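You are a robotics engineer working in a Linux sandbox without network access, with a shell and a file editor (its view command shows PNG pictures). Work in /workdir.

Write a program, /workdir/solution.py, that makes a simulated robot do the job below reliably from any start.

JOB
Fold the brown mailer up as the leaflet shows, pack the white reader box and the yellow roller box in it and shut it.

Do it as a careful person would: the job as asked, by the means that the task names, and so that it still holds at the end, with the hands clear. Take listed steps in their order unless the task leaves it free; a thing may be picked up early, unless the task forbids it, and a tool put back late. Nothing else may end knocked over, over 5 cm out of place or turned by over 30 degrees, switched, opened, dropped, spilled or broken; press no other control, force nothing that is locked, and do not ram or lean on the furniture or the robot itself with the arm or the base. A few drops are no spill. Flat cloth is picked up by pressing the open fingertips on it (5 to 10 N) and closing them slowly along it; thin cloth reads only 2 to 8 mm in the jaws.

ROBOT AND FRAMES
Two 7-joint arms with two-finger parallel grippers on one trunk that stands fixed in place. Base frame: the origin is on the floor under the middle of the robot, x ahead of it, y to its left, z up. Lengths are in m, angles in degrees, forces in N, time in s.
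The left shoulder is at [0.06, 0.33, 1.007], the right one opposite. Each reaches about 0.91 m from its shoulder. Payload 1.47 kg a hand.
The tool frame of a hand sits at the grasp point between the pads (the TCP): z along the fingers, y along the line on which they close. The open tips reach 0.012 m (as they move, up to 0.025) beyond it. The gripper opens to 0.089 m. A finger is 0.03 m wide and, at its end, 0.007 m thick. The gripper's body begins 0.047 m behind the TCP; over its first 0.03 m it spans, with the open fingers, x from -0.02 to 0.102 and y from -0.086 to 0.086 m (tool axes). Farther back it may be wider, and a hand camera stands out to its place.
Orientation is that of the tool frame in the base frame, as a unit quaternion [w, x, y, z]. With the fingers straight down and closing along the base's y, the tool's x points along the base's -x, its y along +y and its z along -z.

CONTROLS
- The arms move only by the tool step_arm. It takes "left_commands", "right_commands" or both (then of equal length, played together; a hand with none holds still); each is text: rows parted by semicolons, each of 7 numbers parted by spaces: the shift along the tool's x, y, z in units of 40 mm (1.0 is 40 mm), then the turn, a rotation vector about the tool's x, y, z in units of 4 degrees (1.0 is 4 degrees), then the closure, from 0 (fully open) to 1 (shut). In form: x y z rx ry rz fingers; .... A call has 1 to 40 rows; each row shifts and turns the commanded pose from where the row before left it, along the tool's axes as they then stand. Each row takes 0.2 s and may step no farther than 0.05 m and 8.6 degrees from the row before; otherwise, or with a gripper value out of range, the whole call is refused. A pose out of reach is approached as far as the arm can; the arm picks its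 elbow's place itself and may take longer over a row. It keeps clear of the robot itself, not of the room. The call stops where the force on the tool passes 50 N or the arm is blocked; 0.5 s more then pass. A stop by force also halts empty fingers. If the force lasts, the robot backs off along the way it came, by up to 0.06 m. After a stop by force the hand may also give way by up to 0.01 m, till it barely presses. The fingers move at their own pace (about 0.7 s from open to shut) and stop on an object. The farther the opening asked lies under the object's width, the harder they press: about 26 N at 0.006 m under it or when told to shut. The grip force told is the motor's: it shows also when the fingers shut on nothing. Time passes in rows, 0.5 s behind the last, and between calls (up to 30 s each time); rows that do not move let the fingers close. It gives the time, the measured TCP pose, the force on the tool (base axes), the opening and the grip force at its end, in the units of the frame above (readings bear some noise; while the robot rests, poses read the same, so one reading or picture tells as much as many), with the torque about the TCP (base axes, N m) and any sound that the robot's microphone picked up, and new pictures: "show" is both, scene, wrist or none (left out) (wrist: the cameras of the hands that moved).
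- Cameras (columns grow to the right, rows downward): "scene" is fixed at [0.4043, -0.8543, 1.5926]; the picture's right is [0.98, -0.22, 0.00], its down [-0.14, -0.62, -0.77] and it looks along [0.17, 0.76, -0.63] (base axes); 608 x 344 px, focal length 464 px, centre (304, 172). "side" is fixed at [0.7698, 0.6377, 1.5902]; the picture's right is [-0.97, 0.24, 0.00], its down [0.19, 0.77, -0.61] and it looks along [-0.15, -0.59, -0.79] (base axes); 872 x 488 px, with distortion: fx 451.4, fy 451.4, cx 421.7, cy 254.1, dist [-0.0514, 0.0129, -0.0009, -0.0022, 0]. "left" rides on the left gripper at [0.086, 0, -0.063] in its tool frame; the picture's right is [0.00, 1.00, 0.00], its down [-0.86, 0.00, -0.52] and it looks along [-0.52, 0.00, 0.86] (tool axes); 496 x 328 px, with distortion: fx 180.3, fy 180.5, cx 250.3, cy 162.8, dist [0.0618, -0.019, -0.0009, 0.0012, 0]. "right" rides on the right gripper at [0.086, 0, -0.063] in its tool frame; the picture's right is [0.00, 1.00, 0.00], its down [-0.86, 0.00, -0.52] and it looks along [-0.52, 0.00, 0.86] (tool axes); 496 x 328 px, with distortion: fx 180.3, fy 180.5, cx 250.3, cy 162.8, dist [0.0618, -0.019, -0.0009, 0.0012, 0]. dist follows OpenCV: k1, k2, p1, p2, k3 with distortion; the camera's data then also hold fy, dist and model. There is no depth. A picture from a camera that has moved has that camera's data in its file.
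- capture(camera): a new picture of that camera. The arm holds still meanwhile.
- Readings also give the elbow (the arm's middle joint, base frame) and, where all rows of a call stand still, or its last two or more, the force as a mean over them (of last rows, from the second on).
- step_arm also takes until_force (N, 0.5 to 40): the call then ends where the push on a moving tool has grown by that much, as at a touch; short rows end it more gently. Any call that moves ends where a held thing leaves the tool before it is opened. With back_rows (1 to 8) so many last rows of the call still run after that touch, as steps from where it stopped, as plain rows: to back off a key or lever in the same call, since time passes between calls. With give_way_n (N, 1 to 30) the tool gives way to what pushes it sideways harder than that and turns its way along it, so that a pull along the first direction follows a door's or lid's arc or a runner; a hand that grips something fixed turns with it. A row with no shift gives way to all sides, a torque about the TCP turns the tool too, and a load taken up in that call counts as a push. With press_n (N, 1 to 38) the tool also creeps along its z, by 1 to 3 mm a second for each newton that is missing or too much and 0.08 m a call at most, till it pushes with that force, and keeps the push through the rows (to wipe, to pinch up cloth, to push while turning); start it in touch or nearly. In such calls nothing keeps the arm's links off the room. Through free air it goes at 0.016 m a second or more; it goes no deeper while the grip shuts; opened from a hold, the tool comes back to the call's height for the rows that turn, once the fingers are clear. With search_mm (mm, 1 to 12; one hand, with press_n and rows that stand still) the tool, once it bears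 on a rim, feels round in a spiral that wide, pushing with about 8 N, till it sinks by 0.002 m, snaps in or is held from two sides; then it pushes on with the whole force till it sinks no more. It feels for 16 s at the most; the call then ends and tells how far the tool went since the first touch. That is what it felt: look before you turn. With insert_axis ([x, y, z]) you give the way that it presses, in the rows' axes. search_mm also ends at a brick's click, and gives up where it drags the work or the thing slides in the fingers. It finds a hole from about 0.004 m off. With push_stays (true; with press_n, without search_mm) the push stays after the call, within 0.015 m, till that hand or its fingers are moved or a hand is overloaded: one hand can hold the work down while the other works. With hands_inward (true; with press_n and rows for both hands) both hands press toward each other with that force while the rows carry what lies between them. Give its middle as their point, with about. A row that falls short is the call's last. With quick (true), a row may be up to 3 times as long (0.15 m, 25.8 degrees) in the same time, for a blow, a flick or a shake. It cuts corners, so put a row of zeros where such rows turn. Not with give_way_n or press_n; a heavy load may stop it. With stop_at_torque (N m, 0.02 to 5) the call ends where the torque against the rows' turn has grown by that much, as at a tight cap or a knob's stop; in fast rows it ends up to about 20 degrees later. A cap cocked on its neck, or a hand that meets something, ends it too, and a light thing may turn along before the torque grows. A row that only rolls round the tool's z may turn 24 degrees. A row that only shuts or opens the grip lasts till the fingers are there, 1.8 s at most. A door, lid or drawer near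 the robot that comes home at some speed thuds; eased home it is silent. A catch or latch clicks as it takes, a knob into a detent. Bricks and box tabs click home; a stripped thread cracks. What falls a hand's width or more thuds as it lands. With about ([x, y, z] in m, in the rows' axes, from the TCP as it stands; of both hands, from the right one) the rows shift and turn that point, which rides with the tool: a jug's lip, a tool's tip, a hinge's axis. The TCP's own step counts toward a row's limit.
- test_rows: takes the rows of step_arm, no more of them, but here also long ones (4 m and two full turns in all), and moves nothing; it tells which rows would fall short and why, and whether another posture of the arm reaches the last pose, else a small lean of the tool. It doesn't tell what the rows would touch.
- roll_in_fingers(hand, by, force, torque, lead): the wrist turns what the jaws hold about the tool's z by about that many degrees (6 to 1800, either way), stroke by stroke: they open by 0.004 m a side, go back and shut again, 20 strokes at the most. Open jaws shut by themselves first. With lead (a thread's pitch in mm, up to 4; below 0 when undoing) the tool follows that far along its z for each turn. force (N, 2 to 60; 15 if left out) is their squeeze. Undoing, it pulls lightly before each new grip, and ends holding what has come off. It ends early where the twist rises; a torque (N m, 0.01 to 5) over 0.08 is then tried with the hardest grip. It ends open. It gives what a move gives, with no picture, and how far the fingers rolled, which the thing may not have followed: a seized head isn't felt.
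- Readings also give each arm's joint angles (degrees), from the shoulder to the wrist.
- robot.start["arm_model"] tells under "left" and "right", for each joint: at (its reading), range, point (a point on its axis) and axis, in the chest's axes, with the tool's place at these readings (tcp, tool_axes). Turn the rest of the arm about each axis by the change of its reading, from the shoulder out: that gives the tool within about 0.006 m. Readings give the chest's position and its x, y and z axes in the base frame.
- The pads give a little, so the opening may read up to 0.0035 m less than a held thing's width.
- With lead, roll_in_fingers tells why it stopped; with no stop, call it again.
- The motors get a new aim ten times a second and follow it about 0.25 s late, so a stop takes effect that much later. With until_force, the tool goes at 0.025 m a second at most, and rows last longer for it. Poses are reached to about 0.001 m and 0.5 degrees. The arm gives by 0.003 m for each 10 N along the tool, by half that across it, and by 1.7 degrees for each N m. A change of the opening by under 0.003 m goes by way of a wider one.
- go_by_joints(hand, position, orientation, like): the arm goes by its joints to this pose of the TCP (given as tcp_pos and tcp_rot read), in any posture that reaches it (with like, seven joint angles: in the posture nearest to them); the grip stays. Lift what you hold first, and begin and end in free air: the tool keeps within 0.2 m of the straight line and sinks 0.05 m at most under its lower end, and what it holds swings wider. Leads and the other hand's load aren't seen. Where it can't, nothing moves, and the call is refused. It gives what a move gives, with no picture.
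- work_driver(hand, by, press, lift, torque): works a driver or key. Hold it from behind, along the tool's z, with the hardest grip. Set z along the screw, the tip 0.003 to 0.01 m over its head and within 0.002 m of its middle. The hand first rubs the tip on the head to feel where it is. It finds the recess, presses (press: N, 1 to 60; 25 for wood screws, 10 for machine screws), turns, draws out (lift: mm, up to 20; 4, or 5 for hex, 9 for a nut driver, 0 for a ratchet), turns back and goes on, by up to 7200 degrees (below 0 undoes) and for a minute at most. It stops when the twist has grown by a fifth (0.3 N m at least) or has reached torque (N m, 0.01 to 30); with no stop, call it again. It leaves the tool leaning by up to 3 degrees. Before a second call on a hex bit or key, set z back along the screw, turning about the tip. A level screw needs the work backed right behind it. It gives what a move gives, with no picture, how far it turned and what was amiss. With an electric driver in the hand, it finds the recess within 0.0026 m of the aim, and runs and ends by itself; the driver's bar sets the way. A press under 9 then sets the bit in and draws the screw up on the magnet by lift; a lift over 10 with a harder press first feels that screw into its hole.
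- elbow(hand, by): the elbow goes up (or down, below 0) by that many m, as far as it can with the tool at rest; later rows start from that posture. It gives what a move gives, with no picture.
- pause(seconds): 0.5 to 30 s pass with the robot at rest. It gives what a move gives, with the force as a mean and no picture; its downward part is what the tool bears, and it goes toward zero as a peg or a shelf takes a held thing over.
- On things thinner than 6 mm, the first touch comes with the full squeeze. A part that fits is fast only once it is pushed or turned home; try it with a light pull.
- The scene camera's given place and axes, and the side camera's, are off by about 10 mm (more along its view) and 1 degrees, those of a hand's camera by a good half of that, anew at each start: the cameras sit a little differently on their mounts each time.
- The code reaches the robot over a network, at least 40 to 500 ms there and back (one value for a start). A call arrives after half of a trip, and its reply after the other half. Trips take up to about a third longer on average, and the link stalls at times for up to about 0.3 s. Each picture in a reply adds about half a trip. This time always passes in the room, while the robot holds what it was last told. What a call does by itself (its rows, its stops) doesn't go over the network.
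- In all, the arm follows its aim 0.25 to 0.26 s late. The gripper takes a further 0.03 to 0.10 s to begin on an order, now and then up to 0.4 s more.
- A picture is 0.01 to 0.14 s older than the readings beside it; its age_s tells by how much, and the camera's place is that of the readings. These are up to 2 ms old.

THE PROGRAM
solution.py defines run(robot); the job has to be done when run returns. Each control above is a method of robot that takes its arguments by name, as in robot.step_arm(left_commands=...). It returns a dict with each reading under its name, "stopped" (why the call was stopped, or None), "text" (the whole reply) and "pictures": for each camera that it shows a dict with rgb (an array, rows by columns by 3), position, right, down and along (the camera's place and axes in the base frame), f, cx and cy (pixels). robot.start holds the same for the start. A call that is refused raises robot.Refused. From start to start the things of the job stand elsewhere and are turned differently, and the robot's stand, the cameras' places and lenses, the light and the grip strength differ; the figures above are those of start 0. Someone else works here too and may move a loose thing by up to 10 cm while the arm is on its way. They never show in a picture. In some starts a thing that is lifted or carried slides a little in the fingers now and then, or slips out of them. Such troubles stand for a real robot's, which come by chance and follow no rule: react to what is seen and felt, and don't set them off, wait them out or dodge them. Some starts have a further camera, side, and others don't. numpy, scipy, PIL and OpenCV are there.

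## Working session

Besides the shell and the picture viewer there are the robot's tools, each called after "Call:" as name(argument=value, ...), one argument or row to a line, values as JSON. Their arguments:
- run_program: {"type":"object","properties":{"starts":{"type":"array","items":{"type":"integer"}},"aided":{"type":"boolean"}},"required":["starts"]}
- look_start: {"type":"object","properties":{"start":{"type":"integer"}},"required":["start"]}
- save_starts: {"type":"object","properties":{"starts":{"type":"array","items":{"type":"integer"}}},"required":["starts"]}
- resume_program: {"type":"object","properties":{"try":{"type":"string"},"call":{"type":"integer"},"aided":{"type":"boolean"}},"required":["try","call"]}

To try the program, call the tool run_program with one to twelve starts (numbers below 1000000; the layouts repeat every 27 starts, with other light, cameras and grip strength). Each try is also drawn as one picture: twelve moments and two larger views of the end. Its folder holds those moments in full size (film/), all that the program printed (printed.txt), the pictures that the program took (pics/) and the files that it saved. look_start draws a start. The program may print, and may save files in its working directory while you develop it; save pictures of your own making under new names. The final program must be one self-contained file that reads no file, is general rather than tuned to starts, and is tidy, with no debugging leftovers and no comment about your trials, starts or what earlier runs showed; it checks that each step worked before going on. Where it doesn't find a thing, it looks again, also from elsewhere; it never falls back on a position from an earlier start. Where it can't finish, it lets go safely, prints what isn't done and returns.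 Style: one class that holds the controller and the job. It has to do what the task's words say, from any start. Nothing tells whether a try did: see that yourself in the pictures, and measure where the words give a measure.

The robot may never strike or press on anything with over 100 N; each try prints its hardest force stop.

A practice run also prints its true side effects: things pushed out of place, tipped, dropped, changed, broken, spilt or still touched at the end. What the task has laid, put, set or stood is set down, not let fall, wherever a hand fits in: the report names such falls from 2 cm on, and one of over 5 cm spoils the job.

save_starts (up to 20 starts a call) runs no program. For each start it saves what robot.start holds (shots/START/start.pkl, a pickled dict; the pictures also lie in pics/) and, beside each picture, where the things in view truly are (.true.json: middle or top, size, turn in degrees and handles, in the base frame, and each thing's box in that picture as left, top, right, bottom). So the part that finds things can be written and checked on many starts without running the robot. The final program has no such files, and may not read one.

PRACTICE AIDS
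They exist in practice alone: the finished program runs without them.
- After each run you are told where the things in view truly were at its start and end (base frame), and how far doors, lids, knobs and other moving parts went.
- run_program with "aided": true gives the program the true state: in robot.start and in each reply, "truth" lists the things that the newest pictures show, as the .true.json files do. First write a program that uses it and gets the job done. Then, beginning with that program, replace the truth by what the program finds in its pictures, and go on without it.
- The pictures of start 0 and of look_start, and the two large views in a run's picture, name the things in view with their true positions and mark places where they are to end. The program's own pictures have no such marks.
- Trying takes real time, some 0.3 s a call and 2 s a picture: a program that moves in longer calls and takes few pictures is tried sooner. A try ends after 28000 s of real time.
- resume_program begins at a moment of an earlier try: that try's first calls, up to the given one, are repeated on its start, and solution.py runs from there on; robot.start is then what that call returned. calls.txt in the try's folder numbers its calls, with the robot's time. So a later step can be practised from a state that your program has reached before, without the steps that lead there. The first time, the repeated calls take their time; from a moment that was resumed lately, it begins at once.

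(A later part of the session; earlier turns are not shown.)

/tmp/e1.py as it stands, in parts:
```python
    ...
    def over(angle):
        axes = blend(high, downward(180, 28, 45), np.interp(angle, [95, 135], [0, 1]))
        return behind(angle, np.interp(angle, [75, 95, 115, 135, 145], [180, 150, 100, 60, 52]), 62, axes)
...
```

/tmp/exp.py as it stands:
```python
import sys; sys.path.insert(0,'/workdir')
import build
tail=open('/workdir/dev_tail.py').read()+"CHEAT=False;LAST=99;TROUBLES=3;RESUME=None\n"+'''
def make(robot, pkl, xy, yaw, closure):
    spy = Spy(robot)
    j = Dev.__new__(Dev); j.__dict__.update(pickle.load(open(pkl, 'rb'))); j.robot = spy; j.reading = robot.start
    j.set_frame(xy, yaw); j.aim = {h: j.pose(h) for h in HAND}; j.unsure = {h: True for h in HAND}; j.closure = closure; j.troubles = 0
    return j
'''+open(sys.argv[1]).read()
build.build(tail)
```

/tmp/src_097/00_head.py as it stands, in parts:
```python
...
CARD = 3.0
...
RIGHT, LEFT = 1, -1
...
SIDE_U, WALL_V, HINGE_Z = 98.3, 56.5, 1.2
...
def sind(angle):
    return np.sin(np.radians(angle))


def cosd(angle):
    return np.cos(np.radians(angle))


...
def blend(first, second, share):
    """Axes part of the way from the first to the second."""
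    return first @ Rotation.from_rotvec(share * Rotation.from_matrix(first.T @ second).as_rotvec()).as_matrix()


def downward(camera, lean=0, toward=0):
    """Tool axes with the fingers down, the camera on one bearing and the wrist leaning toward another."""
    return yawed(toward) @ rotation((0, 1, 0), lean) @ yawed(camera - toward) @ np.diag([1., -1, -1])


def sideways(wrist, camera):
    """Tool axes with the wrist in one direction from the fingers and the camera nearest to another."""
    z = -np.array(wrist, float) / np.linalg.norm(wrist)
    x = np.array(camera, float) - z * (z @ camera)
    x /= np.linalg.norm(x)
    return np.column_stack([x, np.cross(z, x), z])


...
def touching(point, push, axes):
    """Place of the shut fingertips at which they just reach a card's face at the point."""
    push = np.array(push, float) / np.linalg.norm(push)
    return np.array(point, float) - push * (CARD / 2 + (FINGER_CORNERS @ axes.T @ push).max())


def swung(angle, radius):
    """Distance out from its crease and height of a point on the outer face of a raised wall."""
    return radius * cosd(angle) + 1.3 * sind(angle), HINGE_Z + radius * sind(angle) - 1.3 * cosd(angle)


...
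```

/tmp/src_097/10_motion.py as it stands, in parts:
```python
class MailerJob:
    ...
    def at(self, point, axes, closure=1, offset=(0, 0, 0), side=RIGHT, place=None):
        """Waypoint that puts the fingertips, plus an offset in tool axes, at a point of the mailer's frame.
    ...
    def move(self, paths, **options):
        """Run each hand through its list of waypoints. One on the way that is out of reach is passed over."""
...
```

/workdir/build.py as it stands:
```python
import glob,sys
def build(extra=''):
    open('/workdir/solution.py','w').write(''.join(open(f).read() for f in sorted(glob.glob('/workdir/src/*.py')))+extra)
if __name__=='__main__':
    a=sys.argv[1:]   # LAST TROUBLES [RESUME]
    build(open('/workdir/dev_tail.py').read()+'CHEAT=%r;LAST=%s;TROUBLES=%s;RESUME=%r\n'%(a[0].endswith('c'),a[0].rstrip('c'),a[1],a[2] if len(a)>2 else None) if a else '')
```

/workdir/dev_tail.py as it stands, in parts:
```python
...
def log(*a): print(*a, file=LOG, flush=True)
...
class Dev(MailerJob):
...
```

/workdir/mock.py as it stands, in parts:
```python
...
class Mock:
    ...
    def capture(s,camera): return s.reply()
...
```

Call:
resume_program(
  try="097_start3012",
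  call=77,
  aided=true,
)

```text
start 3012: the program ran to its end; ended at 139 s after 1 calls; force stops 0; side effects: spares back is still touched; spares left inner is still touched; picture: runs/107_start3012/film.png
truly, at the start (base frame, m): brown mailer middle [0.482, 0.138, 0.741], turned -88.0 degrees; white reader box middle [0.618, -0.132, 0.749], turned -2.0 degrees; brown mailer inside top [0.486, 0.138, 0.743], turned -88.0 degrees; yellow roller box middle [0.704, 0.342, 0.749], turned -111.0 degrees; brown mailer right inner wall middle [0.49, -0.058, 0.741], turned to 0.0 degrees (shut 90.0, open 0.0); brown mailer right wall top middle [0.489, -0.025, 0.741], turned to 0.0 degrees (shut 90.0, open 0.0); brown mailer right outer wall middle [0.487, 0.009, 0.741], turned to -0.0 degrees (shut 90.0, open 0.0); brown mailer right front ear middle [0.401, 0.015, 0.741], turned to -0.0 degrees (shut 90.0, open 0.0); blue battery middle [0.489, -0.214, 0.749], turned -124.0 degrees; brown mailer right back ear middle [0.573, 0.022, 0.741], turned to 0.0 degrees (shut 90.0, open 0.0); green display box middle [0.381, -0.211, 0.749], turned -63.0 degrees; brown mailer left front ear middle [0.391, 0.254, 0.741], turned to -0.0 degrees (shut 90.0, open 0.0); brown mailer left outer wall middle [0.476, 0.267, 0.741], turned to -0.0 degrees (shut 90.0, open 0.0); brown mailer left wall top middle [0.475, 0.301, 0.741], turned to 0.0 degrees (shut 90.0, open 0.0); brown mailer left inner wall middle [0.473, 0.334, 0.741], turned to 0.0 degrees (shut 90.0, open 0.0); brown mailer front wall middle [0.395, 0.134, 0.741], turned to 0.0 degrees (shut 90.0, open 0.0)
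truly, at the end (base frame, m): brown mailer middle [0.44, 0.073, 0.741], turned -91.0 degrees; white reader box middle [0.618, -0.132, 0.749], turned -2.0 degrees; brown mailer inside top [0.444, 0.073, 0.743], turned -91.0 degrees; yellow roller box middle [0.704, 0.342, 0.749], turned -111.0 degrees; brown mailer left inner wall middle [0.444, 0.269, 0.741], turned to 0.1 degrees (shut 90.0, open 0.0); brown mailer left wall top middle [0.443, 0.236, 0.741], turned to -0.1 degrees (shut 90.0, open 0.0); brown mailer right back ear middle [0.474, -0.047, 0.762], turned to -5.4 degrees (shut 90.0, open 0.0); brown mailer left outer wall middle [0.443, 0.202, 0.741], turned to -0.0 degrees (shut 90.0, open 0.0); brown mailer right lid wing middle [0.395, -0.035, 0.795], turned to 1.0 degrees (shut 90.0, open 0.0); brown mailer back wall middle [0.473, 0.073, 0.761], turned to 139.9 degrees (shut 90.0, open 0.0); brown mailer right outer wall middle [0.438, -0.056, 0.741], turned to 0.0 degrees (shut 90.0, open 0.0); brown mailer left back ear middle [0.478, 0.192, 0.762], turned to -5.4 degrees (shut 90.0, open 0.0); brown mailer lid middle [0.397, 0.074, 0.795], turned to 25.4 degrees (shut 90.0, open 0.0); brown mailer left front ear middle [0.376, 0.194, 0.769], turned to -0.6 degrees (shut 90.0, open 0.0); brown mailer right front ear middle [0.372, -0.046, 0.769], turned to -0.6 degrees (shut 90.0, open 0.0); brown mailer right wall top middle [0.438, -0.09, 0.742], turned to 0.0 degrees (shut 90.0, open 0.0)
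truly, parts that move: brown mailer right inner wall turns from 90 (shut) to 0 (open) degrees: 0 at the start, 0 to 0 on the way, 0 at the end; brown mailer right wall top turns from 90 (shut) to 0 (open) degrees: 0 at the start, 0 to 0 on the way, 0 at the end; brown mailer right outer wall turns from 90 (shut) to 0 (open) degrees: -0 at the start, -0 to -0 on the way, 0 at the end; brown mailer right front ear turns from 90 (shut) to 0 (open) degrees: -0 at the start, -0.6 to -0 on the way, -0.6 at the end; brown mailer right back ear turns from 90 (shut) to 0 (open) degrees: 0 at the start, -5.4 to 0.1 on the way, -5.4 at the end; brown mailer left front ear turns from 90 (shut) to 0 (open) degrees: -0 at the start, -0.6 to -0 on the way, -0.6 at the end; brown mailer left outer wall turns from 90 (shut) to 0 (open) degrees: -0 at the start, -0 to -0 on the way, -0 at the end; brown mailer left wall top turns from 90 (shut) to 0 (open) degrees: 0 at the start, -0.1 to 0 on the way, -0.1 at the end
```

```bash
cd /workdir; d=$(ls -d runs/* | tail -1); echo $d; cut -c1-190 $d/log.txt; ls runs/102_start3012 runs/102_start3012/film | tr '\n' ' '; cat runs/097_start3012/calls.txt | sed -n 76,79p
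```

```text
runs/107_start3012
[ 76.  228.1  32.4] [-207.7   -0.1    3.2] [ 0.  -0.   0.1]
[0, 1, 2, 3, 4, 5, 6, 7, 8, 8, 9, 9, 10, 10, 11, 11, 12, 13, 14]
 139.0 run:1798 R [62.5 19.5 40.6] 0 F[ 0.7  3.2 12.7] L [-207.7   -0.1    3.1] 74 F[ 2.1 -2.8 24.6] G20,11 rbe-5 rlw1 bw140 lbe-5 lid25 lfe-1 rfe-1
[0.4672, 0.0001, 0.802] [-0.24, 0.692, 0.681, 0.005] [28.9, 28.6, 0.5, 108.6, 33.1, 55.0, -81.9] [0.2241, -0.2372, 1.24]
runs/102_start3012: calls.txt film film.png log.txt pics printed.txt raw.txt solution.py  runs/102_start3012/film: 00_131s.png 01_131s.png 02_139s.png 03_139s.png 04_139s.png 05_139s.png 06_139s.png 07_139s.png 08_139s.png 09_139s.png 10_140s.png 11_140s.png 76 131.2 s go_by_joints
77 134.6 s step_arm
78 139.0 s step_arm
79 143.0 s step_arm
```

```bash
cd /workdir; cat >> /tmp/e00.py <<'E'
    self.robot.capture(camera='side')
E
sed 's/<= END/<= 115/; s/XX/441/; s/YY/71.1/; s/YAW/-91/' /tmp/e00.py > /tmp/e1.py; python /tmp/exp.py /tmp/e1.py; grep -n "def touching" -A14 src/00_head.py;  grep -n "def swung" -A8 src/00_head.py
```

```text
117:def touching(point, push, axes):
118-    """Place of the shut fingertips at which they just reach a card's face at the point."""
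119-    push = np.array(push, float) / np.linalg.norm(push)
120-    return np.array(point, float) - push * (CARD / 2 + (FINGER_CORNERS @ axes.T @ push).max())
121-
122-
123-def swung(angle, radius):
124-    """Distance out from its crease and height of a point on the outer face of a raised wall."""
125-    return radius * cosd(angle) + 1.3 * sind(angle), HINGE_Z + radius * sind(angle) - 1.3 * cosd(angle)
126-
127-
128-def on_lid(angle, u, length, inward=0.0):
129-    """Point of the lid, tipped forward from upright by the angle: so far from its crease and off its middle plane."""
130-    return np.array([u, WALL_V - length * sind(angle) - inward * cosd(angle),
131-                     LID_Z + length * cosd(angle) - inward * sind(angle)])
123:def swung(angle, radius):
124-    """Distance out from its crease and height of a point on the outer face of a raised wall."""
125-    return radius * cosd(angle) + 1.3 * sind(angle), HINGE_Z + radius * sind(angle) - 1.3 * cosd(angle)
126-
127-
128-def on_lid(angle, u, length, inward=0.0):
129-    """Point of the lid, tipped forward from upright by the angle: so far from its crease and off its middle plane."""
130-    return np.array([u, WALL_V - length * sind(angle) - inward * cosd(angle),
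131-                     LID_Z + length * cosd(angle) - inward * sind(angle)])
```

Call:
resume_program(
  try="097_start3012",
  call=77,
  aided=true,
)

```text
start 3012: the program ran to its end; ended at 138 s after 2 calls; force stops 0; side effects: spares lid is still touched; spares left inner is still touched; picture: runs/108_start3012/film.png
truly, at the start (base frame, m): brown mailer middle [0.482, 0.138, 0.741], turned -88.0 degrees; white reader box middle [0.618, -0.132, 0.749], turned -2.0 degrees; brown mailer inside top [0.486, 0.138, 0.743], turned -88.0 degrees; yellow roller box middle [0.704, 0.342, 0.749], turned -111.0 degrees; brown mailer right inner wall middle [0.49, -0.058, 0.741], turned to 0.0 degrees (shut 90.0, open 0.0); brown mailer right wall top middle [0.489, -0.025, 0.741], turned to 0.0 degrees (shut 90.0, open 0.0); brown mailer right outer wall middle [0.487, 0.009, 0.741], turned to -0.0 degrees (shut 90.0, open 0.0); brown mailer right front ear middle [0.401, 0.015, 0.741], turned to -0.0 degrees (shut 90.0, open 0.0); blue battery middle [0.489, -0.214, 0.749], turned -124.0 degrees; brown mailer right back ear middle [0.573, 0.022, 0.741], turned to 0.0 degrees (shut 90.0, open 0.0); green display box middle [0.381, -0.211, 0.749], turned -63.0 degrees; brown mailer left front ear middle [0.391, 0.254, 0.741], turned to -0.0 degrees (shut 90.0, open 0.0); brown mailer left outer wall middle [0.476, 0.267, 0.741], turned to -0.0 degrees (shut 90.0, open 0.0); brown mailer left wall top middle [0.475, 0.301, 0.741], turned to 0.0 degrees (shut 90.0, open 0.0); brown mailer left inner wall middle [0.473, 0.334, 0.741], turned to 0.0 degrees (shut 90.0, open 0.0); brown mailer front wall middle [0.395, 0.134, 0.741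], turned to 0.0 degrees (shut 90.0, open 0.0)
truly, at the end (base frame, m): brown mailer middle [0.44, 0.073, 0.741], turned -91.0 degrees; white reader box middle [0.618, -0.132, 0.749], turned -2.0 degrees; brown mailer inside top [0.444, 0.073, 0.743], turned -91.0 degrees; yellow roller box middle [0.704, 0.342, 0.749], turned -111.0 degrees; brown mailer left inner wall middle [0.444, 0.269, 0.741], turned to 0.1 degrees (shut 90.0, open 0.0); brown mailer right lid wing middle [0.445, -0.036, 0.838], turned to 1.1 degrees (shut 90.0, open 0.0); brown mailer left wall top middle [0.443, 0.236, 0.741], turned to -0.1 degrees (shut 90.0, open 0.0); brown mailer left outer wall middle [0.443, 0.202, 0.742], turned to 0.0 degrees (shut 90.0, open 0.0); brown mailer lid middle [0.448, 0.073, 0.838], turned to 42.8 degrees (shut 90.0, open 0.0); brown mailer right back ear middle [0.491, -0.047, 0.77], turned to 0.1 degrees (shut 90.0, open 0.0); brown mailer left back ear middle [0.496, 0.192, 0.77], turned to -0.4 degrees (shut 90.0, open 0.0); brown mailer left front ear middle [0.376, 0.194, 0.769], turned to -0.6 degrees (shut 90.0, open 0.0); brown mailer back wall middle [0.493, 0.072, 0.772], turned to 96.9 degrees (shut 90.0, open 0.0); brown mailer left lid wing middle [0.449, 0.183, 0.838], turned to 0.7 degrees (shut 90.0, open 0.0); brown mailer tuck flap middle [0.385, 0.074, 0.89], turned to 0.0 degrees (shut 90.0, open 0.0); brown mailer right outer wall middle [0.438, -0.056, 0.742], turned to 0.0 degrees (shut 90.0, open 0.0)
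truly, parts that move: brown mailer right inner wall turns from 90 (shut) to 0 (open) degrees: 0 at the start, 0 to 0 on the way, 0 at the end; brown mailer right wall top turns from 90 (shut) to 0 (open) degrees: 0 at the start, 0 to 0 on the way, 0 at the end; brown mailer right outer wall turns from 90 (shut) to 0 (open) degrees: -0 at the start, -0 to -0 on the way, 0 at the end; brown mailer right front ear turns from 90 (shut) to 0 (open) degrees: -0 at the start, -0 to -0 on the way, -0 at the end; brown mailer right back ear turns from 90 (shut) to 0 (open) degrees: 0 at the start, 0 to 0.1 on the way, 0.1 at the end; brown mailer left front ear turns from 90 (shut) to 0 (open) degrees: -0 at the start, -0.6 to -0 on the way, -0.6 at the end; brown mailer left outer wall turns from 90 (shut) to 0 (open) degrees: -0 at the start, -0 to -0 on the way, 0 at the end; brown mailer left wall top turns from 90 (shut) to 0 (open) degrees: 0 at the start, -0.1 to 0 on the way, -0.1 at the end
```

```bash
cd /workdir; d=$(ls -d runs/* | tail -1); echo $d; cut -c1-190 $d/log.txt; cat > /tmp/last.py <<'E'
from PIL import Image
import glob,sys
fs=sorted(glob.glob(sys.argv[1]+'/pics/*.png'))
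fs=[f for f in fs if 'left' not in f][-3:]
print(fs)
W=Image.new('RGB',(1800,600))
for k,f in enumerate(fs):
    i=Image.open(f).convert('RGB'); w,h=i.size
    if 'right' not in f: i=i.crop((int(w*.3),0,int(w*.3)+h,h))
    else: i=i.crop((84,0,412,328))
    W.paste(i.resize((600,600),Image.LANCZOS),(600*k,0))
W.save('/tmp/v.png')
E
python /tmp/last.py $d
```

```text
runs/108_start3012
[ 76.  228.1  32.4] [-207.7   -0.1    3.2] [ 0.  -0.   0.1]
[0, 1, 2, 3, 4, 5, 6, 7, 8, 8, 9, 9]
 137.6 run:1798 R [63.1 25.9 96.2] 0 F[ 0.7 -0.2  4.2] L [-207.7   -0.1    3.1] 74 F[ 2.4 -2.7 24.8] G20,11 rlw1 lid43 lfe-1 bw97 llw1
[0.4712, -0.0083, 0.8537] [-0.33, 0.643, 0.67, 0.171] [19.3, 19.4, 4.3, 119.0, 56.0, 53.8, -108.5] [0.1981, -0.2762, 1.267]
['runs/108_start3012/pics/098_right.png', 'runs/108_start3012/pics/098_scene.png', 'runs/108_start3012/pics/099_side.png']
```

View /tmp/v.png

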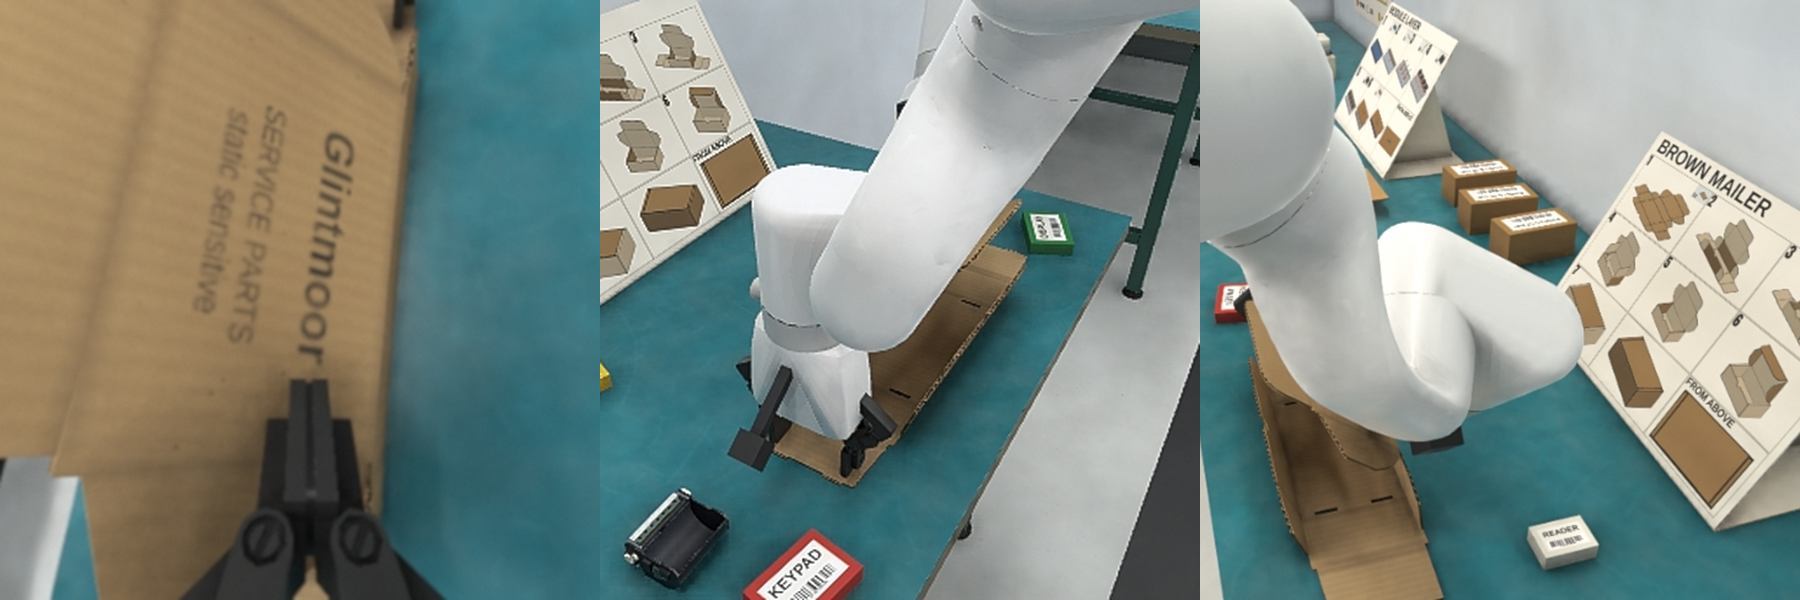

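```bash
cd /workdir; sed 's/<= END/<= 75/; s/XX/441/; s/YY/71.1/; s/YAW/-91/' /tmp/e00.py > /tmp/e1.py; cat >> /tmp/e1.py <<'E'
    self.move({RIGHT: [over(85), over(95)]}, show='scene')
    self.move({RIGHT: [over(105), over(115)]}, show='scene')
E
python /tmp/exp.py /tmp/e1.py
```

```text
(no output)
```

Call:
resume_program(
  try="097_start3012",
  call=77,
  aided=true,
)

```text
start 3012: the program ran to its end; ended at 139 s after 4 calls; force stops 0; side effects: spares lid is still touched; spares left inner is still touched; picture: runs/109_start3012/film.png
truly, at the start (base frame, m): brown mailer middle [0.482, 0.138, 0.741], turned -88.0 degrees; white reader box middle [0.618, -0.132, 0.749], turned -2.0 degrees; brown mailer inside top [0.486, 0.138, 0.743], turned -88.0 degrees; yellow roller box middle [0.704, 0.342, 0.749], turned -111.0 degrees; brown mailer right inner wall middle [0.49, -0.058, 0.741], turned to 0.0 degrees (shut 90.0, open 0.0); brown mailer right wall top middle [0.489, -0.025, 0.741], turned to 0.0 degrees (shut 90.0, open 0.0); brown mailer right outer wall middle [0.487, 0.009, 0.741], turned to -0.0 degrees (shut 90.0, open 0.0); brown mailer right front ear middle [0.401, 0.015, 0.741], turned to -0.0 degrees (shut 90.0, open 0.0); blue battery middle [0.489, -0.214, 0.749], turned -124.0 degrees; brown mailer right back ear middle [0.573, 0.022, 0.741], turned to 0.0 degrees (shut 90.0, open 0.0); green display box middle [0.381, -0.211, 0.749], turned -63.0 degrees; brown mailer left front ear middle [0.391, 0.254, 0.741], turned to -0.0 degrees (shut 90.0, open 0.0); brown mailer left outer wall middle [0.476, 0.267, 0.741], turned to -0.0 degrees (shut 90.0, open 0.0); brown mailer left wall top middle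 [0.475, 0.301, 0.741], turned to 0.0 degrees (shut 90.0, open 0.0); brown mailer left inner wall middle [0.473, 0.334, 0.741], turned to 0.0 degrees (shut 90.0, open 0.0); brown mailer front wall middle [0.395, 0.134, 0.741], turned to 0.0 degrees (shut 90.0, open 0.0)
truly, at the end (base frame, m): brown mailer middle [0.44, 0.073, 0.741], turned -91.0 degrees; white reader box middle [0.618, -0.132, 0.749], turned -2.0 degrees; brown mailer inside top [0.444, 0.073, 0.743], turned -91.0 degrees; yellow roller box middle [0.704, 0.342, 0.749], turned -111.0 degrees; brown mailer left inner wall middle [0.444, 0.269, 0.741], turned to 0.1 degrees (shut 90.0, open 0.0); brown mailer right lid wing middle [0.444, -0.036, 0.84], turned to 0.9 degrees (shut 90.0, open 0.0); brown mailer left wall top middle [0.443, 0.236, 0.741], turned to -0.1 degrees (shut 90.0, open 0.0); brown mailer left outer wall middle [0.442, 0.202, 0.742], turned to 0.0 degrees (shut 90.0, open 0.0); brown mailer lid middle [0.447, 0.073, 0.84], turned to 36.3 degrees (shut 90.0, open 0.0); brown mailer right back ear middle [0.49, -0.047, 0.77], turned to 0.1 degrees (shut 90.0, open 0.0); brown mailer left back ear middle [0.494, 0.192, 0.77], turned to -0.6 degrees (shut 90.0, open 0.0); brown mailer left front ear middle [0.376, 0.194, 0.769], turned to -0.6 degrees (shut 90.0, open 0.0); brown mailer back wall middle [0.492, 0.072, 0.772], turned to 99.8 degrees (shut 90.0, open 0.0); brown mailer tuck flap middle [0.388, 0.074, 0.896], turned to -0.0 degrees (shut 90.0, open 0.0); brown mailer left lid wing middle [0.448, 0.183, 0.84], turned to 0.7 degrees (shut 90.0, open 0.0); brown mailer right outer wall middle [0.438, -0.056, 0.742], turned to 0.0 degrees (shut 90.0, open 0.0)
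truly, parts that move: brown mailer right inner wall turns from 90 (shut) to 0 (open) degrees: 0 at the start, 0 to 0 on the way, 0 at the end; brown mailer right wall top turns from 90 (shut) to 0 (open) degrees: 0 at the start, 0 to 0 on the way, 0 at the end; brown mailer right outer wall turns from 90 (shut) to 0 (open) degrees: -0 at the start, -0 to -0 on the way, 0 at the end; brown mailer right front ear turns from 90 (shut) to 0 (open) degrees: -0 at the start, -0 to -0 on the way, -0 at the end; brown mailer right back ear turns from 90 (shut) to 0 (open) degrees: 0 at the start, 0 to 0.1 on the way, 0.1 at the end; brown mailer left front ear turns from 90 (shut) to 0 (open) degrees: -0 at the start, -0.6 to -0 on the way, -0.6 at the end; brown mailer left outer wall turns from 90 (shut) to 0 (open) degrees: -0 at the start, -0.2 to 2.3 on the way, 0 at the end; brown mailer left wall top turns from 90 (shut) to 0 (open) degrees: 0 at the start, -0.1 to 1.6 on the way, -0.1 at the end
```

```bash
cd /workdir; d=$(ls -d runs/* | tail -1); echo $d; cut -c1-190 $d/log.txt; grep -ho "lid[0-9]*" runs/0[6-9]*/log.txt | sort | uniq -c | sort -k1 -n -r | head -12
```

```text
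runs/109_start3012
[ 76.  228.1  32.4] [-207.7   -0.1    3.2] [ 0.  -0.   0.1]
[0, 1, 2, 3, 4, 5]
 136.4 run:1798 R [ 65.  117.6 173.2] 0 F[1.9 0.4 1.7] L [-207.7    0.     3.2] 74 F[ 2.2 -3.  25.1] G20,11 liw1 lwt2 low2 lfe-1 lid9 llw1
[0.5607, -0.0173, 0.9241] [-0.405, 0.571, 0.632, 0.332] [9.9, 26.1, 3.4, 105.7, 70.6, 68.4, -124.2] [0.2341, -0.2952, 1.248]
 137.9 run:1801 R [ 62.2  54.2 153.5] 0 F[0.2 1.3 0.6] L [-207.7   -0.1    3.2] 74 F[ 2.6 -3.4 24.8] G20,11 rlw1 lfe-1 lbe-1 lid40 llw1 bw70
 139.3 run:1802 R [60.  24.4 97.5] 0 F[0.2 0.5 3.5] L [-207.7   -0.1    3.1] 74 F[ 3.6 -2.8 24.8] G20,11 rlw1 lid36 lbe-1 lfe-1 bw100 llw1
   3568 lid
   1217 lid1
    311 lid91
    218 lid2
     62 lid64
     41 lid63
     37 lid65
     33 lid84
     29 lid50
     24 lid52
     23 lid85
     23 lid33
```

```bash
cd /workdir; cat > /tmp/e0.py <<'E'
def run(robot):
    self = j = make(robot, '/workdir/runs/099_start3012/stage2.pkl', (441, 71.1), -91, {1: 1, -1: 0.2})
    low, high = sideways((0.77, 0, 0.64), (-1, 0, 0)), sideways((0.88, 0.15, 0.45), (-0.3, 0, 1))
    far = sideways((0.72, 0.57, 0.39), (-0.3, 0, 1))
    self.aim[RIGHT] = self.at((76,228,33), low)[:2]; self.unsure[RIGHT] = False
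    def behind(angle):
        axes = low
        for later, span in ((high, (18, 42)), (far, (45, 75)), (downward(180, 28, 45), (80, 135))):
            axes = blend(axes, later, np.interp(angle, span, (0, 1)))
        radius = np.interp(angle, [50, 75, 95, 135, 145], [182, 130, 105, 60, 52])
        out, height = swung(angle, radius)
        push = np.array([0, -sind(angle), cosd(angle)])
        return self.at(touching((np.interp(angle, [55, 75], [66, 62]), WALL_V + out, height), push, axes) + CARD / 2 * push, axes)
    for a in (*range(25, 136, 10), 140, 145, 149):
        self.move({RIGHT: [behind(a)]}, show='scene'); log(a, self.robot.T['brown mailer lid']['now'], self.robot.T['brown mailer right lid wing']['now'], self.reading['right_joint angles'])
    log(self.arms['right']['range'])
E
python /tmp/exp.py /tmp/e0.py
```

```text
(no output)
```

Call:
resume_program(
  try="097_start3012",
  call=77,
  aided=true,
)

```text
start 3012: the program ran to its end; ended at 150 s after 15 calls; force stops 0; side effects: spares back is still touched; spares left inner is still touched; picture: runs/110_start3012/film.png
truly, at the start (base frame, m): brown mailer middle [0.482, 0.138, 0.741], turned -88.0 degrees; white reader box middle [0.618, -0.132, 0.749], turned -2.0 degrees; brown mailer inside top [0.486, 0.138, 0.743], turned -88.0 degrees; yellow roller box middle [0.704, 0.342, 0.749], turned -111.0 degrees; brown mailer right inner wall middle [0.49, -0.058, 0.741], turned to 0.0 degrees (shut 90.0, open 0.0); brown mailer right wall top middle [0.489, -0.025, 0.741], turned to 0.0 degrees (shut 90.0, open 0.0); brown mailer right outer wall middle [0.487, 0.009, 0.741], turned to -0.0 degrees (shut 90.0, open 0.0); brown mailer right front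 ear middle [0.401, 0.015, 0.741], turned to -0.0 degrees (shut 90.0, open 0.0); blue battery middle [0.489, -0.214, 0.749], turned -124.0 degrees; brown mailer right back ear middle [0.573, 0.022, 0.741], turned to 0.0 degrees (shut 90.0, open 0.0); green display box middle [0.381, -0.211, 0.749], turned -63.0 degrees; brown mailer left front ear middle [0.391, 0.254, 0.741], turned to -0.0 degrees (shut 90.0, open 0.0); brown mailer left outer wall middle [0.476, 0.267, 0.741], turned to -0.0 degrees (shut 90.0, open 0.0); brown mailer left wall top middle [0.475, 0.301, 0.741], turned to 0.0 degrees (shut 90.0, open 0.0); brown mailer left inner wall middle [0.473, 0.334, 0.741], turned to 0.0 degrees (shut 90.0, open 0.0); brown mailer front wall middle [0.395, 0.134, 0.741], turned to 0.0 degrees (shut 90.0, open 0.0)
truly, at the end (base frame, m): brown mailer middle [0.44, 0.073, 0.741], turned -91.0 degrees; white reader box middle [0.618, -0.132, 0.749], turned -2.0 degrees; brown mailer inside top [0.444, 0.073, 0.743], turned -91.0 degrees; yellow roller box middle [0.704, 0.342, 0.749], turned -111.0 degrees; brown mailer left inner wall middle [0.444, 0.269, 0.741], turned to 0.1 degrees (shut 90.0, open 0.0); brown mailer left wall top middle [0.443, 0.236, 0.741], turned to -0.1 degrees (shut 90.0, open 0.0); brown mailer right back ear middle [0.474, -0.047, 0.762], turned to -6.5 degrees (shut 90.0, open 0.0); brown mailer right lid wing middle [0.404, -0.036, 0.815], turned to 1.4 degrees (shut 90.0, open 0.0); brown mailer left outer wall middle [0.442, 0.202, 0.742], turned to 0.0 degrees (shut 90.0, open 0.0); brown mailer back wall middle [0.473, 0.073, 0.761], turned to 140.0 degrees (shut 90.0, open 0.0); brown mailer right outer wall middle [0.438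, -0.056, 0.741], turned to 0.0 degrees (shut 90.0, open 0.0); brown mailer left back ear middle [0.478, 0.192, 0.762], turned to -6.5 degrees (shut 90.0, open 0.0); brown mailer lid middle [0.407, 0.074, 0.815], turned to 1.9 degrees (shut 90.0, open 0.0); brown mailer left front ear middle [0.376, 0.194, 0.769], turned to -0.6 degrees (shut 90.0, open 0.0); brown mailer right front ear middle [0.372, -0.045, 0.769], turned to -0.6 degrees (shut 90.0, open 0.0); brown mailer right wall top middle [0.437, -0.09, 0.742], turned to -0.0 degrees (shut 90.0, open 0.0)
truly, parts that move: brown mailer right inner wall turns from 90 (shut) to 0 (open) degrees: 0 at the start, 0 to 0 on the way, 0 at the end; brown mailer right wall top turns from 90 (shut) to 0 (open) degrees: 0 at the start, 0 to 0 on the way, -0 at the end; brown mailer right outer wall turns from 90 (shut) to 0 (open) degrees: -0 at the start, -0 to 0.1 on the way, 0 at the end; brown mailer right front ear turns from 90 (shut) to 0 (open) degrees: -0 at the start, -0.6 to -0 on the way, -0.6 at the end; brown mailer right back ear turns from 90 (shut) to 0 (open) degrees: 0 at the start, -6.5 to 0.1 on the way, -6.5 at the end; brown mailer left front ear turns from 90 (shut) to 0 (open) degrees: -0 at the start, -0.6 to -0 on the way, -0.6 at the end; brown mailer left outer wall turns from 90 (shut) to 0 (open) degrees: -0 at the start, -0 to 2.2 on the way, 0 at the end; brown mailer left wall top turns from 90 (shut) to 0 (open) degrees: 0 at the start, -0.2 to 1.3 on the way, -0.1 at the end
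```

```bash
cd /workdir; d=$(ls -d runs/* | tail -1); echo $d; sed 's/L \[.*G[0-9]*,[0-9]*//' $d/log.txt | cut -c1-190
```

```text
runs/110_start3012
 136.2 run:1798 R [ 66.1 230.8  59.9] 0 F[ 1.  -0.5  0.7]  low2 lfe-1 bw24
25 0.4 0.2 [13.1, 50.0, 0.7, 80.7, 65.9, 59.3, -119.1]
 137.1 run:1798 R [ 65.9 217.   87. ] 0 F[-0.5 -0.4 -1.6]  lwt1 low2 lfe-1 lid2 bw30
35 2.1 0.2 [9.8, 48.8, 2.7, 81.0, 66.5, 65.7, -120.9]
 138.0 run:1798 R [ 65.4 198.1 114.5] 0 F[-0.9  0.8  0.6]  liw1 lwt1 low2 lfe-1 lid4 bw38
45 3.9 0.2 [7.9, 45.6, 4.2, 84.0, 67.1, 69.7, -122.0]
 139.0 run:1798 R [ 67.2 169.1 129.9] 0 F[-0.7  1.1 -0.9]  liw1 lwt1 low2 lfe-1 lid6 bw48
55 6.3 0.2 [7.1, 46.3, 4.5, 80.5, 61.4, 78.8, -120.0]
 140.1 run:1798 R [ 63.8 133.5 131.4] 0 F[ 0.3  0.8 -0.1]  low1 lid8 lfe-1 bw59
65 8.4 0.2 [8.6, 48.4, 3.4, 77.1, 57.9, 87.4, -119.7]
 141.3 run:1798 R [ 60.3 103.  124.3] 0 F[1.2 2.1 0.6]  lid8 lfe-1 bw69
75 8.1 0.2 [9.1, 52.3, 4.7, 72.2, 53.5, 94.4, -119.8]
 142.1 run:1798 R [ 61.5  77.4 118.9] 0 F[-0.   1.8  1.7]  lid8 lfe-1 bw80 llw1
85 7.5 0.2 [10.9, 45.0, 3.7, 83.4, 53.1, 89.0, -120.1]
 143.2 run:1798 R [ 61.1  55.4 106.5] 0 F[-0.4  1.   0.8]  rlw1 lid6 lfe-1 bw92 llw1
95 6.2 1.4 [14.9, 37.4, 1.9, 93.8, 51.5, 80.6, -116.2]
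 144.3 run:1798 R [61.3 40.5 93.8] 0 F[0.4 2.2 0.6]  rlw1 lid5 lfe-1 bw102 llw1
105 4.7 1.4 [19.2, 32.4, 0.3, 100.4, 48.9, 73.2, -109.9]
 145.3 run:1798 R [59.8 29.1 79.8] 0 F[-1.   2.3  1. ]  rlw1 lid4 bw113 lfe-1 llw1
115 4.4 1.4 [23.8, 29.3, -0.9, 104.7, 45.4, 66.6, -102.2]
 146.4 run:1798 R [61.9 23.7 64.3] 0 F[0.6 0.9 1.4]  rlw1 lid3 bw123 lfe-1 rfe-1 llw1
125 2.8 1.4 [28.4, 27.8, -2.5, 107.3, 40.8, 61.0, -92.9]
 147.4 run:1798 R [61.9 20.  49.7] 0 F[1.  0.4 2.4]  rlw1 bw134 lid2 lfe-1 rfe-1
135 2.0 1.4 [33.1, 28.2, -4.4, 107.4, 35.0, 58.0, -82.5]
 148.3 run:1798 R [61.5 19.8 45.7] 0 F[-0.5  1.6  4.5]  rbe-1 rlw1 bw136 lid2 lbe-1 lfe-1 rfe-1
140 2.0 1.4 [33.0, 28.4, -4.2, 107.8, 35.3, 57.1, -83.0]
 149.2 run:1798 R [62.1 20.9 41.5] 0 F[0.6 1.4 7.5]  rbe-3 rlw1 bw138 lbe-3 lid2 lfe-1 rfe-1
145 2.0 1.4 [34.6, 29.1, -6.1, 107.6, 36.5, 57.2, -84.0]
 150.1 run:1798 R [61.8 19.9 39.7] 0 F[-0.4  4.   7.9]  rbe-6 rlw1 bw140 lbe-6 lid2 lfe-1 rfe-1
149 1.9 1.4 [34.7, 29.0, -6.0, 108.1, 36.7, 56.6, -84.2]
[[-175.0, 175.0], [-116.0, 118.0], [-175.0, 175.0], [-3.0, 181.0], [-175.0, 175.0], [-95.0, 178.0], [-175.0, 175.0]]
```

```bash
cd /workdir; sed -i 's/(0.72, 0.57, 0.39)/(0.8, 0.55, 0.22)/; s/(far, (45, 75))/(far, (42, 65))/; s/(80, 135)/(75, 140)/; s/\[50, 75, 95, 135, 145\], \[182, 130, 105, 60, 52\]/[42, 65, 85, 135, 145], [182, 122, 100, 60, 52]/; s/range(25, 136, 10)/25, 35, 45, 50, 55, 60, *range(65, 136, 10)/; s/(\*25/(25/' /tmp/e0.py; sed -i "s/    log(self.arms.*//" /tmp/e0.py; grep -n "for a in" /tmp/e0.py; python /tmp/exp.py /tmp/e0.py
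```

```text
14:    for a in (25, 35, 45, 50, 55, 60, *range(65, 136, 10), 140, 145, 149):
```

Call:
resume_program(
  try="097_start3012",
  call=77,
  aided=true,
)

```text
start 3012: the program ran to its end; ended at 151 s after 17 calls; force stops 0; side effects: spares back is still touched; spares left inner is still touched; picture: runs/111_start3012/film.png
truly, at the start (base frame, m): brown mailer middle [0.482, 0.138, 0.741], turned -88.0 degrees; white reader box middle [0.618, -0.132, 0.749], turned -2.0 degrees; brown mailer inside top [0.486, 0.138, 0.743], turned -88.0 degrees; yellow roller box middle [0.704, 0.342, 0.749], turned -111.0 degrees; brown mailer right inner wall middle [0.49, -0.058, 0.741], turned to 0.0 degrees (shut 90.0, open 0.0); brown mailer right wall top middle [0.489, -0.025, 0.741], turned to 0.0 degrees (shut 90.0, open 0.0); brown mailer right outer wall middle [0.487, 0.009, 0.741], turned to -0.0 degrees (shut 90.0, open 0.0); brown mailer right front ear middle [0.401, 0.015, 0.741], turned to -0.0 degrees (shut 90.0, open 0.0); blue battery middle [0.489, -0.214, 0.749], turned -124.0 degrees; brown mailer right back ear middle [0.573, 0.022, 0.741], turned to 0.0 degrees (shut 90.0, open 0.0); green display box middle [0.381, -0.211, 0.749], turned -63.0 degrees; brown mailer left front ear middle [0.391, 0.254, 0.741], turned to -0.0 degrees (shut 90.0, open 0.0); brown mailer left outer wall middle [0.476, 0.267, 0.741], turned to -0.0 degrees (shut 90.0, open 0.0); brown mailer left wall top middle [0.475, 0.301, 0.741], turned to 0.0 degrees (shut 90.0, open 0.0); brown mailer left inner wall middle [0.473, 0.334, 0.741], turned to 0.0 degrees (shut 90.0, open 0.0); brown mailer front wall middle [0.395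, 0.134, 0.741], turned to 0.0 degrees (shut 90.0, open 0.0)
truly, at the end (base frame, m): brown mailer middle [0.44, 0.073, 0.741], turned -91.0 degrees; white reader box middle [0.618, -0.132, 0.749], turned -2.0 degrees; brown mailer inside top [0.444, 0.073, 0.743], turned -91.0 degrees; yellow roller box middle [0.704, 0.342, 0.749], turned -111.0 degrees; brown mailer left inner wall middle [0.444, 0.269, 0.741], turned to 0.1 degrees (shut 90.0, open 0.0); brown mailer left wall top middle [0.443, 0.236, 0.741], turned to -0.1 degrees (shut 90.0, open 0.0); brown mailer right back ear middle [0.473, -0.047, 0.763], turned to -7.5 degrees (shut 90.0, open 0.0); brown mailer left outer wall middle [0.442, 0.202, 0.741], turned to 0.0 degrees (shut 90.0, open 0.0); brown mailer right lid wing middle [0.394, -0.035, 0.797], turned to 1.3 degrees (shut 90.0, open 0.0); brown mailer back wall middle [0.472, 0.073, 0.761], turned to 140.7 degrees (shut 90.0, open 0.0); brown mailer right outer wall middle [0.437, -0.056, 0.741], turned to 0.0 degrees (shut 90.0, open 0.0); brown mailer left back ear middle [0.478, 0.192, 0.763], turned to -7.5 degrees (shut 90.0, open 0.0); brown mailer lid middle [0.397, 0.074, 0.797], turned to 21.3 degrees (shut 90.0, open 0.0); brown mailer left front ear middle [0.376, 0.194, 0.769], turned to -0.6 degrees (shut 90.0, open 0.0); brown mailer right front ear middle [0.371, -0.045, 0.769], turned to -0.6 degrees (shut 90.0, open 0.0); brown mailer right wall top middle [0.437, -0.09, 0.742], turned to -0.0 degrees (shut 90.0, open 0.0)
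truly, parts that move: brown mailer right inner wall turns from 90 (shut) to 0 (open) degrees: 0 at the start, 0 to 0 on the way, 0 at the end; brown mailer right wall top turns from 90 (shut) to 0 (open) degrees: 0 at the start, 0 to 0 on the way, -0 at the end; brown mailer right outer wall turns from 90 (shut) to 0 (open) degrees: -0 at the start, -0 to 0.6 on the way, 0 at the end; brown mailer right front ear turns from 90 (shut) to 0 (open) degrees: -0 at the start, -0.6 to -0 on the way, -0.6 at the end; brown mailer right back ear turns from 90 (shut) to 0 (open) degrees: 0 at the start, -7.5 to 0.1 on the way, -7.5 at the end; brown mailer left front ear turns from 90 (shut) to 0 (open) degrees: -0 at the start, -0.6 to -0 on the way, -0.6 at the end; brown mailer left outer wall turns from 90 (shut) to 0 (open) degrees: -0 at the start, -3.1 to 2.2 on the way, 0 at the end; brown mailer left wall top turns from 90 (shut) to 0 (open) degrees: 0 at the start, -0.2 to 0.8 on the way, -0.1 at the end
```

```bash
cd /workdir; d=$(ls -d runs/* | tail -1); echo $d; sed 's/L \[.*G[0-9]*,[0-9]*//' $d/log.txt | paste - - | sed 's/run:1798//; s/l[fb]e-[0-9]//g; s/  */ /g' | cut -c1-170
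```

```text
runs/111_start3012
 135.6 R [ 66.6 230.5 58.9] 0 F[ 0.7 -0.8 0.6] low2 bw24	25 0.4 0.2 [12.9, 50.3, 0.7, 80.4, 65.9, 59.7, -119.1]
 136.4 R [ 65.6 217.2 87.4] 0 F[-0.5 -0.2 -1.3] lwt1 low2 lid2 bw30	35 2.1 0.2 [9.8, 48.9, 2.7, 80.7, 66.4, 65.9, -120.9]
 137.4 R [ 65.9 193. 108.8] 0 F[-1.5 0.5 0.4] low2 lid4 bw39	45 4.2 0.2 [6.9, 48.7, 4.6, 80.6, 65.8, 73.8, -122.2]
 138.3 R [ 65.9 173.6 112.4] 0 F[-0.8 0.7 -0.7] low1 lid6 bw44	50 5.7 0.2 [5.6, 50.7, 5.6, 78.3, 63.8, 80.0, -122.1]
 139.1 R [ 65.6 155.4 112. ] 0 F[ 0.2 1.2 -0.2] lid6 bw50	55 6.5 0.2 [4.6, 53.5, 6.7, 75.4, 61.9, 85.7, -122.1]
 140.0 R [ 64.7 138.6 111.6] 0 F[1.4 3.1 2.2] lid8 bw54	60 8.2 -0.5 [4.1, 56.9, 7.8, 71.3, 59.9, 91.4, -121.7]
 140.9 R [ 65.4 126.7 116.1] 0 F[ 1.1 9.3 13. ] liw2 rlw-6 lwt1 low-3 lid12 bw56	65 12.5 -6.5 [4.9, 61.0, 6.8, 65.1, 59.3, 98.4, -120.3]
 141.8 R [ 60.7 95.6 105.4] 0 F[-0.9 2.3 0. ] rlw1 lid35 bw56 llw1	75 35.4 0.7 [5.4, 56.2, 7.1, 75.6, 59.6, 95.3, -124.6]
 142.8 R [ 61.2 75.1 101.1] 0 F[-1.3 3.2 2.3] rlw1 lid35 bw69 row1 llw1	85 35.0 1.3 [8.3, 46.8, 5.0, 87.3, 58.5, 87.7, -123.3]
 143.9 R [61.1 57.4 93.9] 0 F[-0.2 2.7 2.1] rlw1 lid31 bw84 row1 llw1	95 31.2 1.3 [12.2, 39.7, 3.1, 95.5, 56.5, 80.3, -119.1]
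 145.0 R [62. 44.3 84.9] 0 F[-0.1 1.7 2.1] rlw1 lid28 bw97 row1 llw1	105 27.9 1.3 [16.3, 34.6, 1.5, 101.2, 53.6, 73.7, -113.4]
 146.0 R [62.6 33.7 74.6] 0 F[0.5 1.3 2.8] rlw1 lid25 bw109 row1 llw1	115 25.3 1.3 [20.8, 30.9, 0.0, 105.1, 49.7, 67.5, -106.7]
 147.1 R [63.2 24.7 62.3] 0 F[-1.3 1.2 1.7] rlw1 bw122 lid23 llw1	125 22.6 1.3 [25.7, 28.7, -1.5, 107.7, 44.7, 62.1, -97.7]
 148.2 R [63.5 19.7 49.6] 0 F[-0.2 1. 0.9] rlw1 bw134 lid21 rfe-1 llw1	135 21.3 1.3 [30.6, 28.1, -3.3, 108.5, 38.5, 58.1, -87.9]
 149.0 R [62.9 19.7 44.5] 0 F[-0.2 1.2 5.6] rbe-1 rlw1 bw136 lid21 rfe-1 llw1	140 21.3 1.3 [33.1, 28.4, -4.3, 107.9, 35.0, 56.9, -82.7]
 149.9 R [62.2 20.4 40.2] 0 F[1.2 1.9 8.3] rbe-4 rlw1 bw138 lid21 rfe-1	145 21.3 1.3 [33.0, 28.9, -4.1, 107.9, 35.2, 56.4, -83.0]
 150.8 R [61.9 19.6 38.6] 0 F[ 1.1 3.3 10.9] rbe-7 rlw1 bw141 lid21 rfe-1	149 21.3 1.3 [33.1, 28.9, -4.0, 108.3, 35.4, 55.9, -83.2]
```

```bash
cd /workdir; python - <<'E'
import sys; sys.path.insert(0,'/workdir')
import build
tail=open('dev_tail.py').read()+"CHEAT=False;LAST=3;TROUBLES=2;RESUME=None\n"+'''
old = Dev.strokes
def strokes(s, side, *paths):
    if len(paths) == 3 and len(paths[1]) == 15 and len(paths[0]) == 5:
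        s.move({side: paths[0]}); out = []
        for part in (paths[1][:4], paths[1][4:5], paths[1][5:6], paths[1][6:7], paths[1][7:8], paths[1][8:9], paths[1][9:]):
            s.move({side: part}, show='scene'); out.append((round(s.robot.T['brown mailer lid']['now'], 1), round(s.robot.T['brown mailer right lid wing']['now'], 1)))
        log('FLEX', out); raise Quit
    old(s, side, *paths)
Dev.strokes = strokes
'''
build.build(tail)
E
```

```text
(no output)
```

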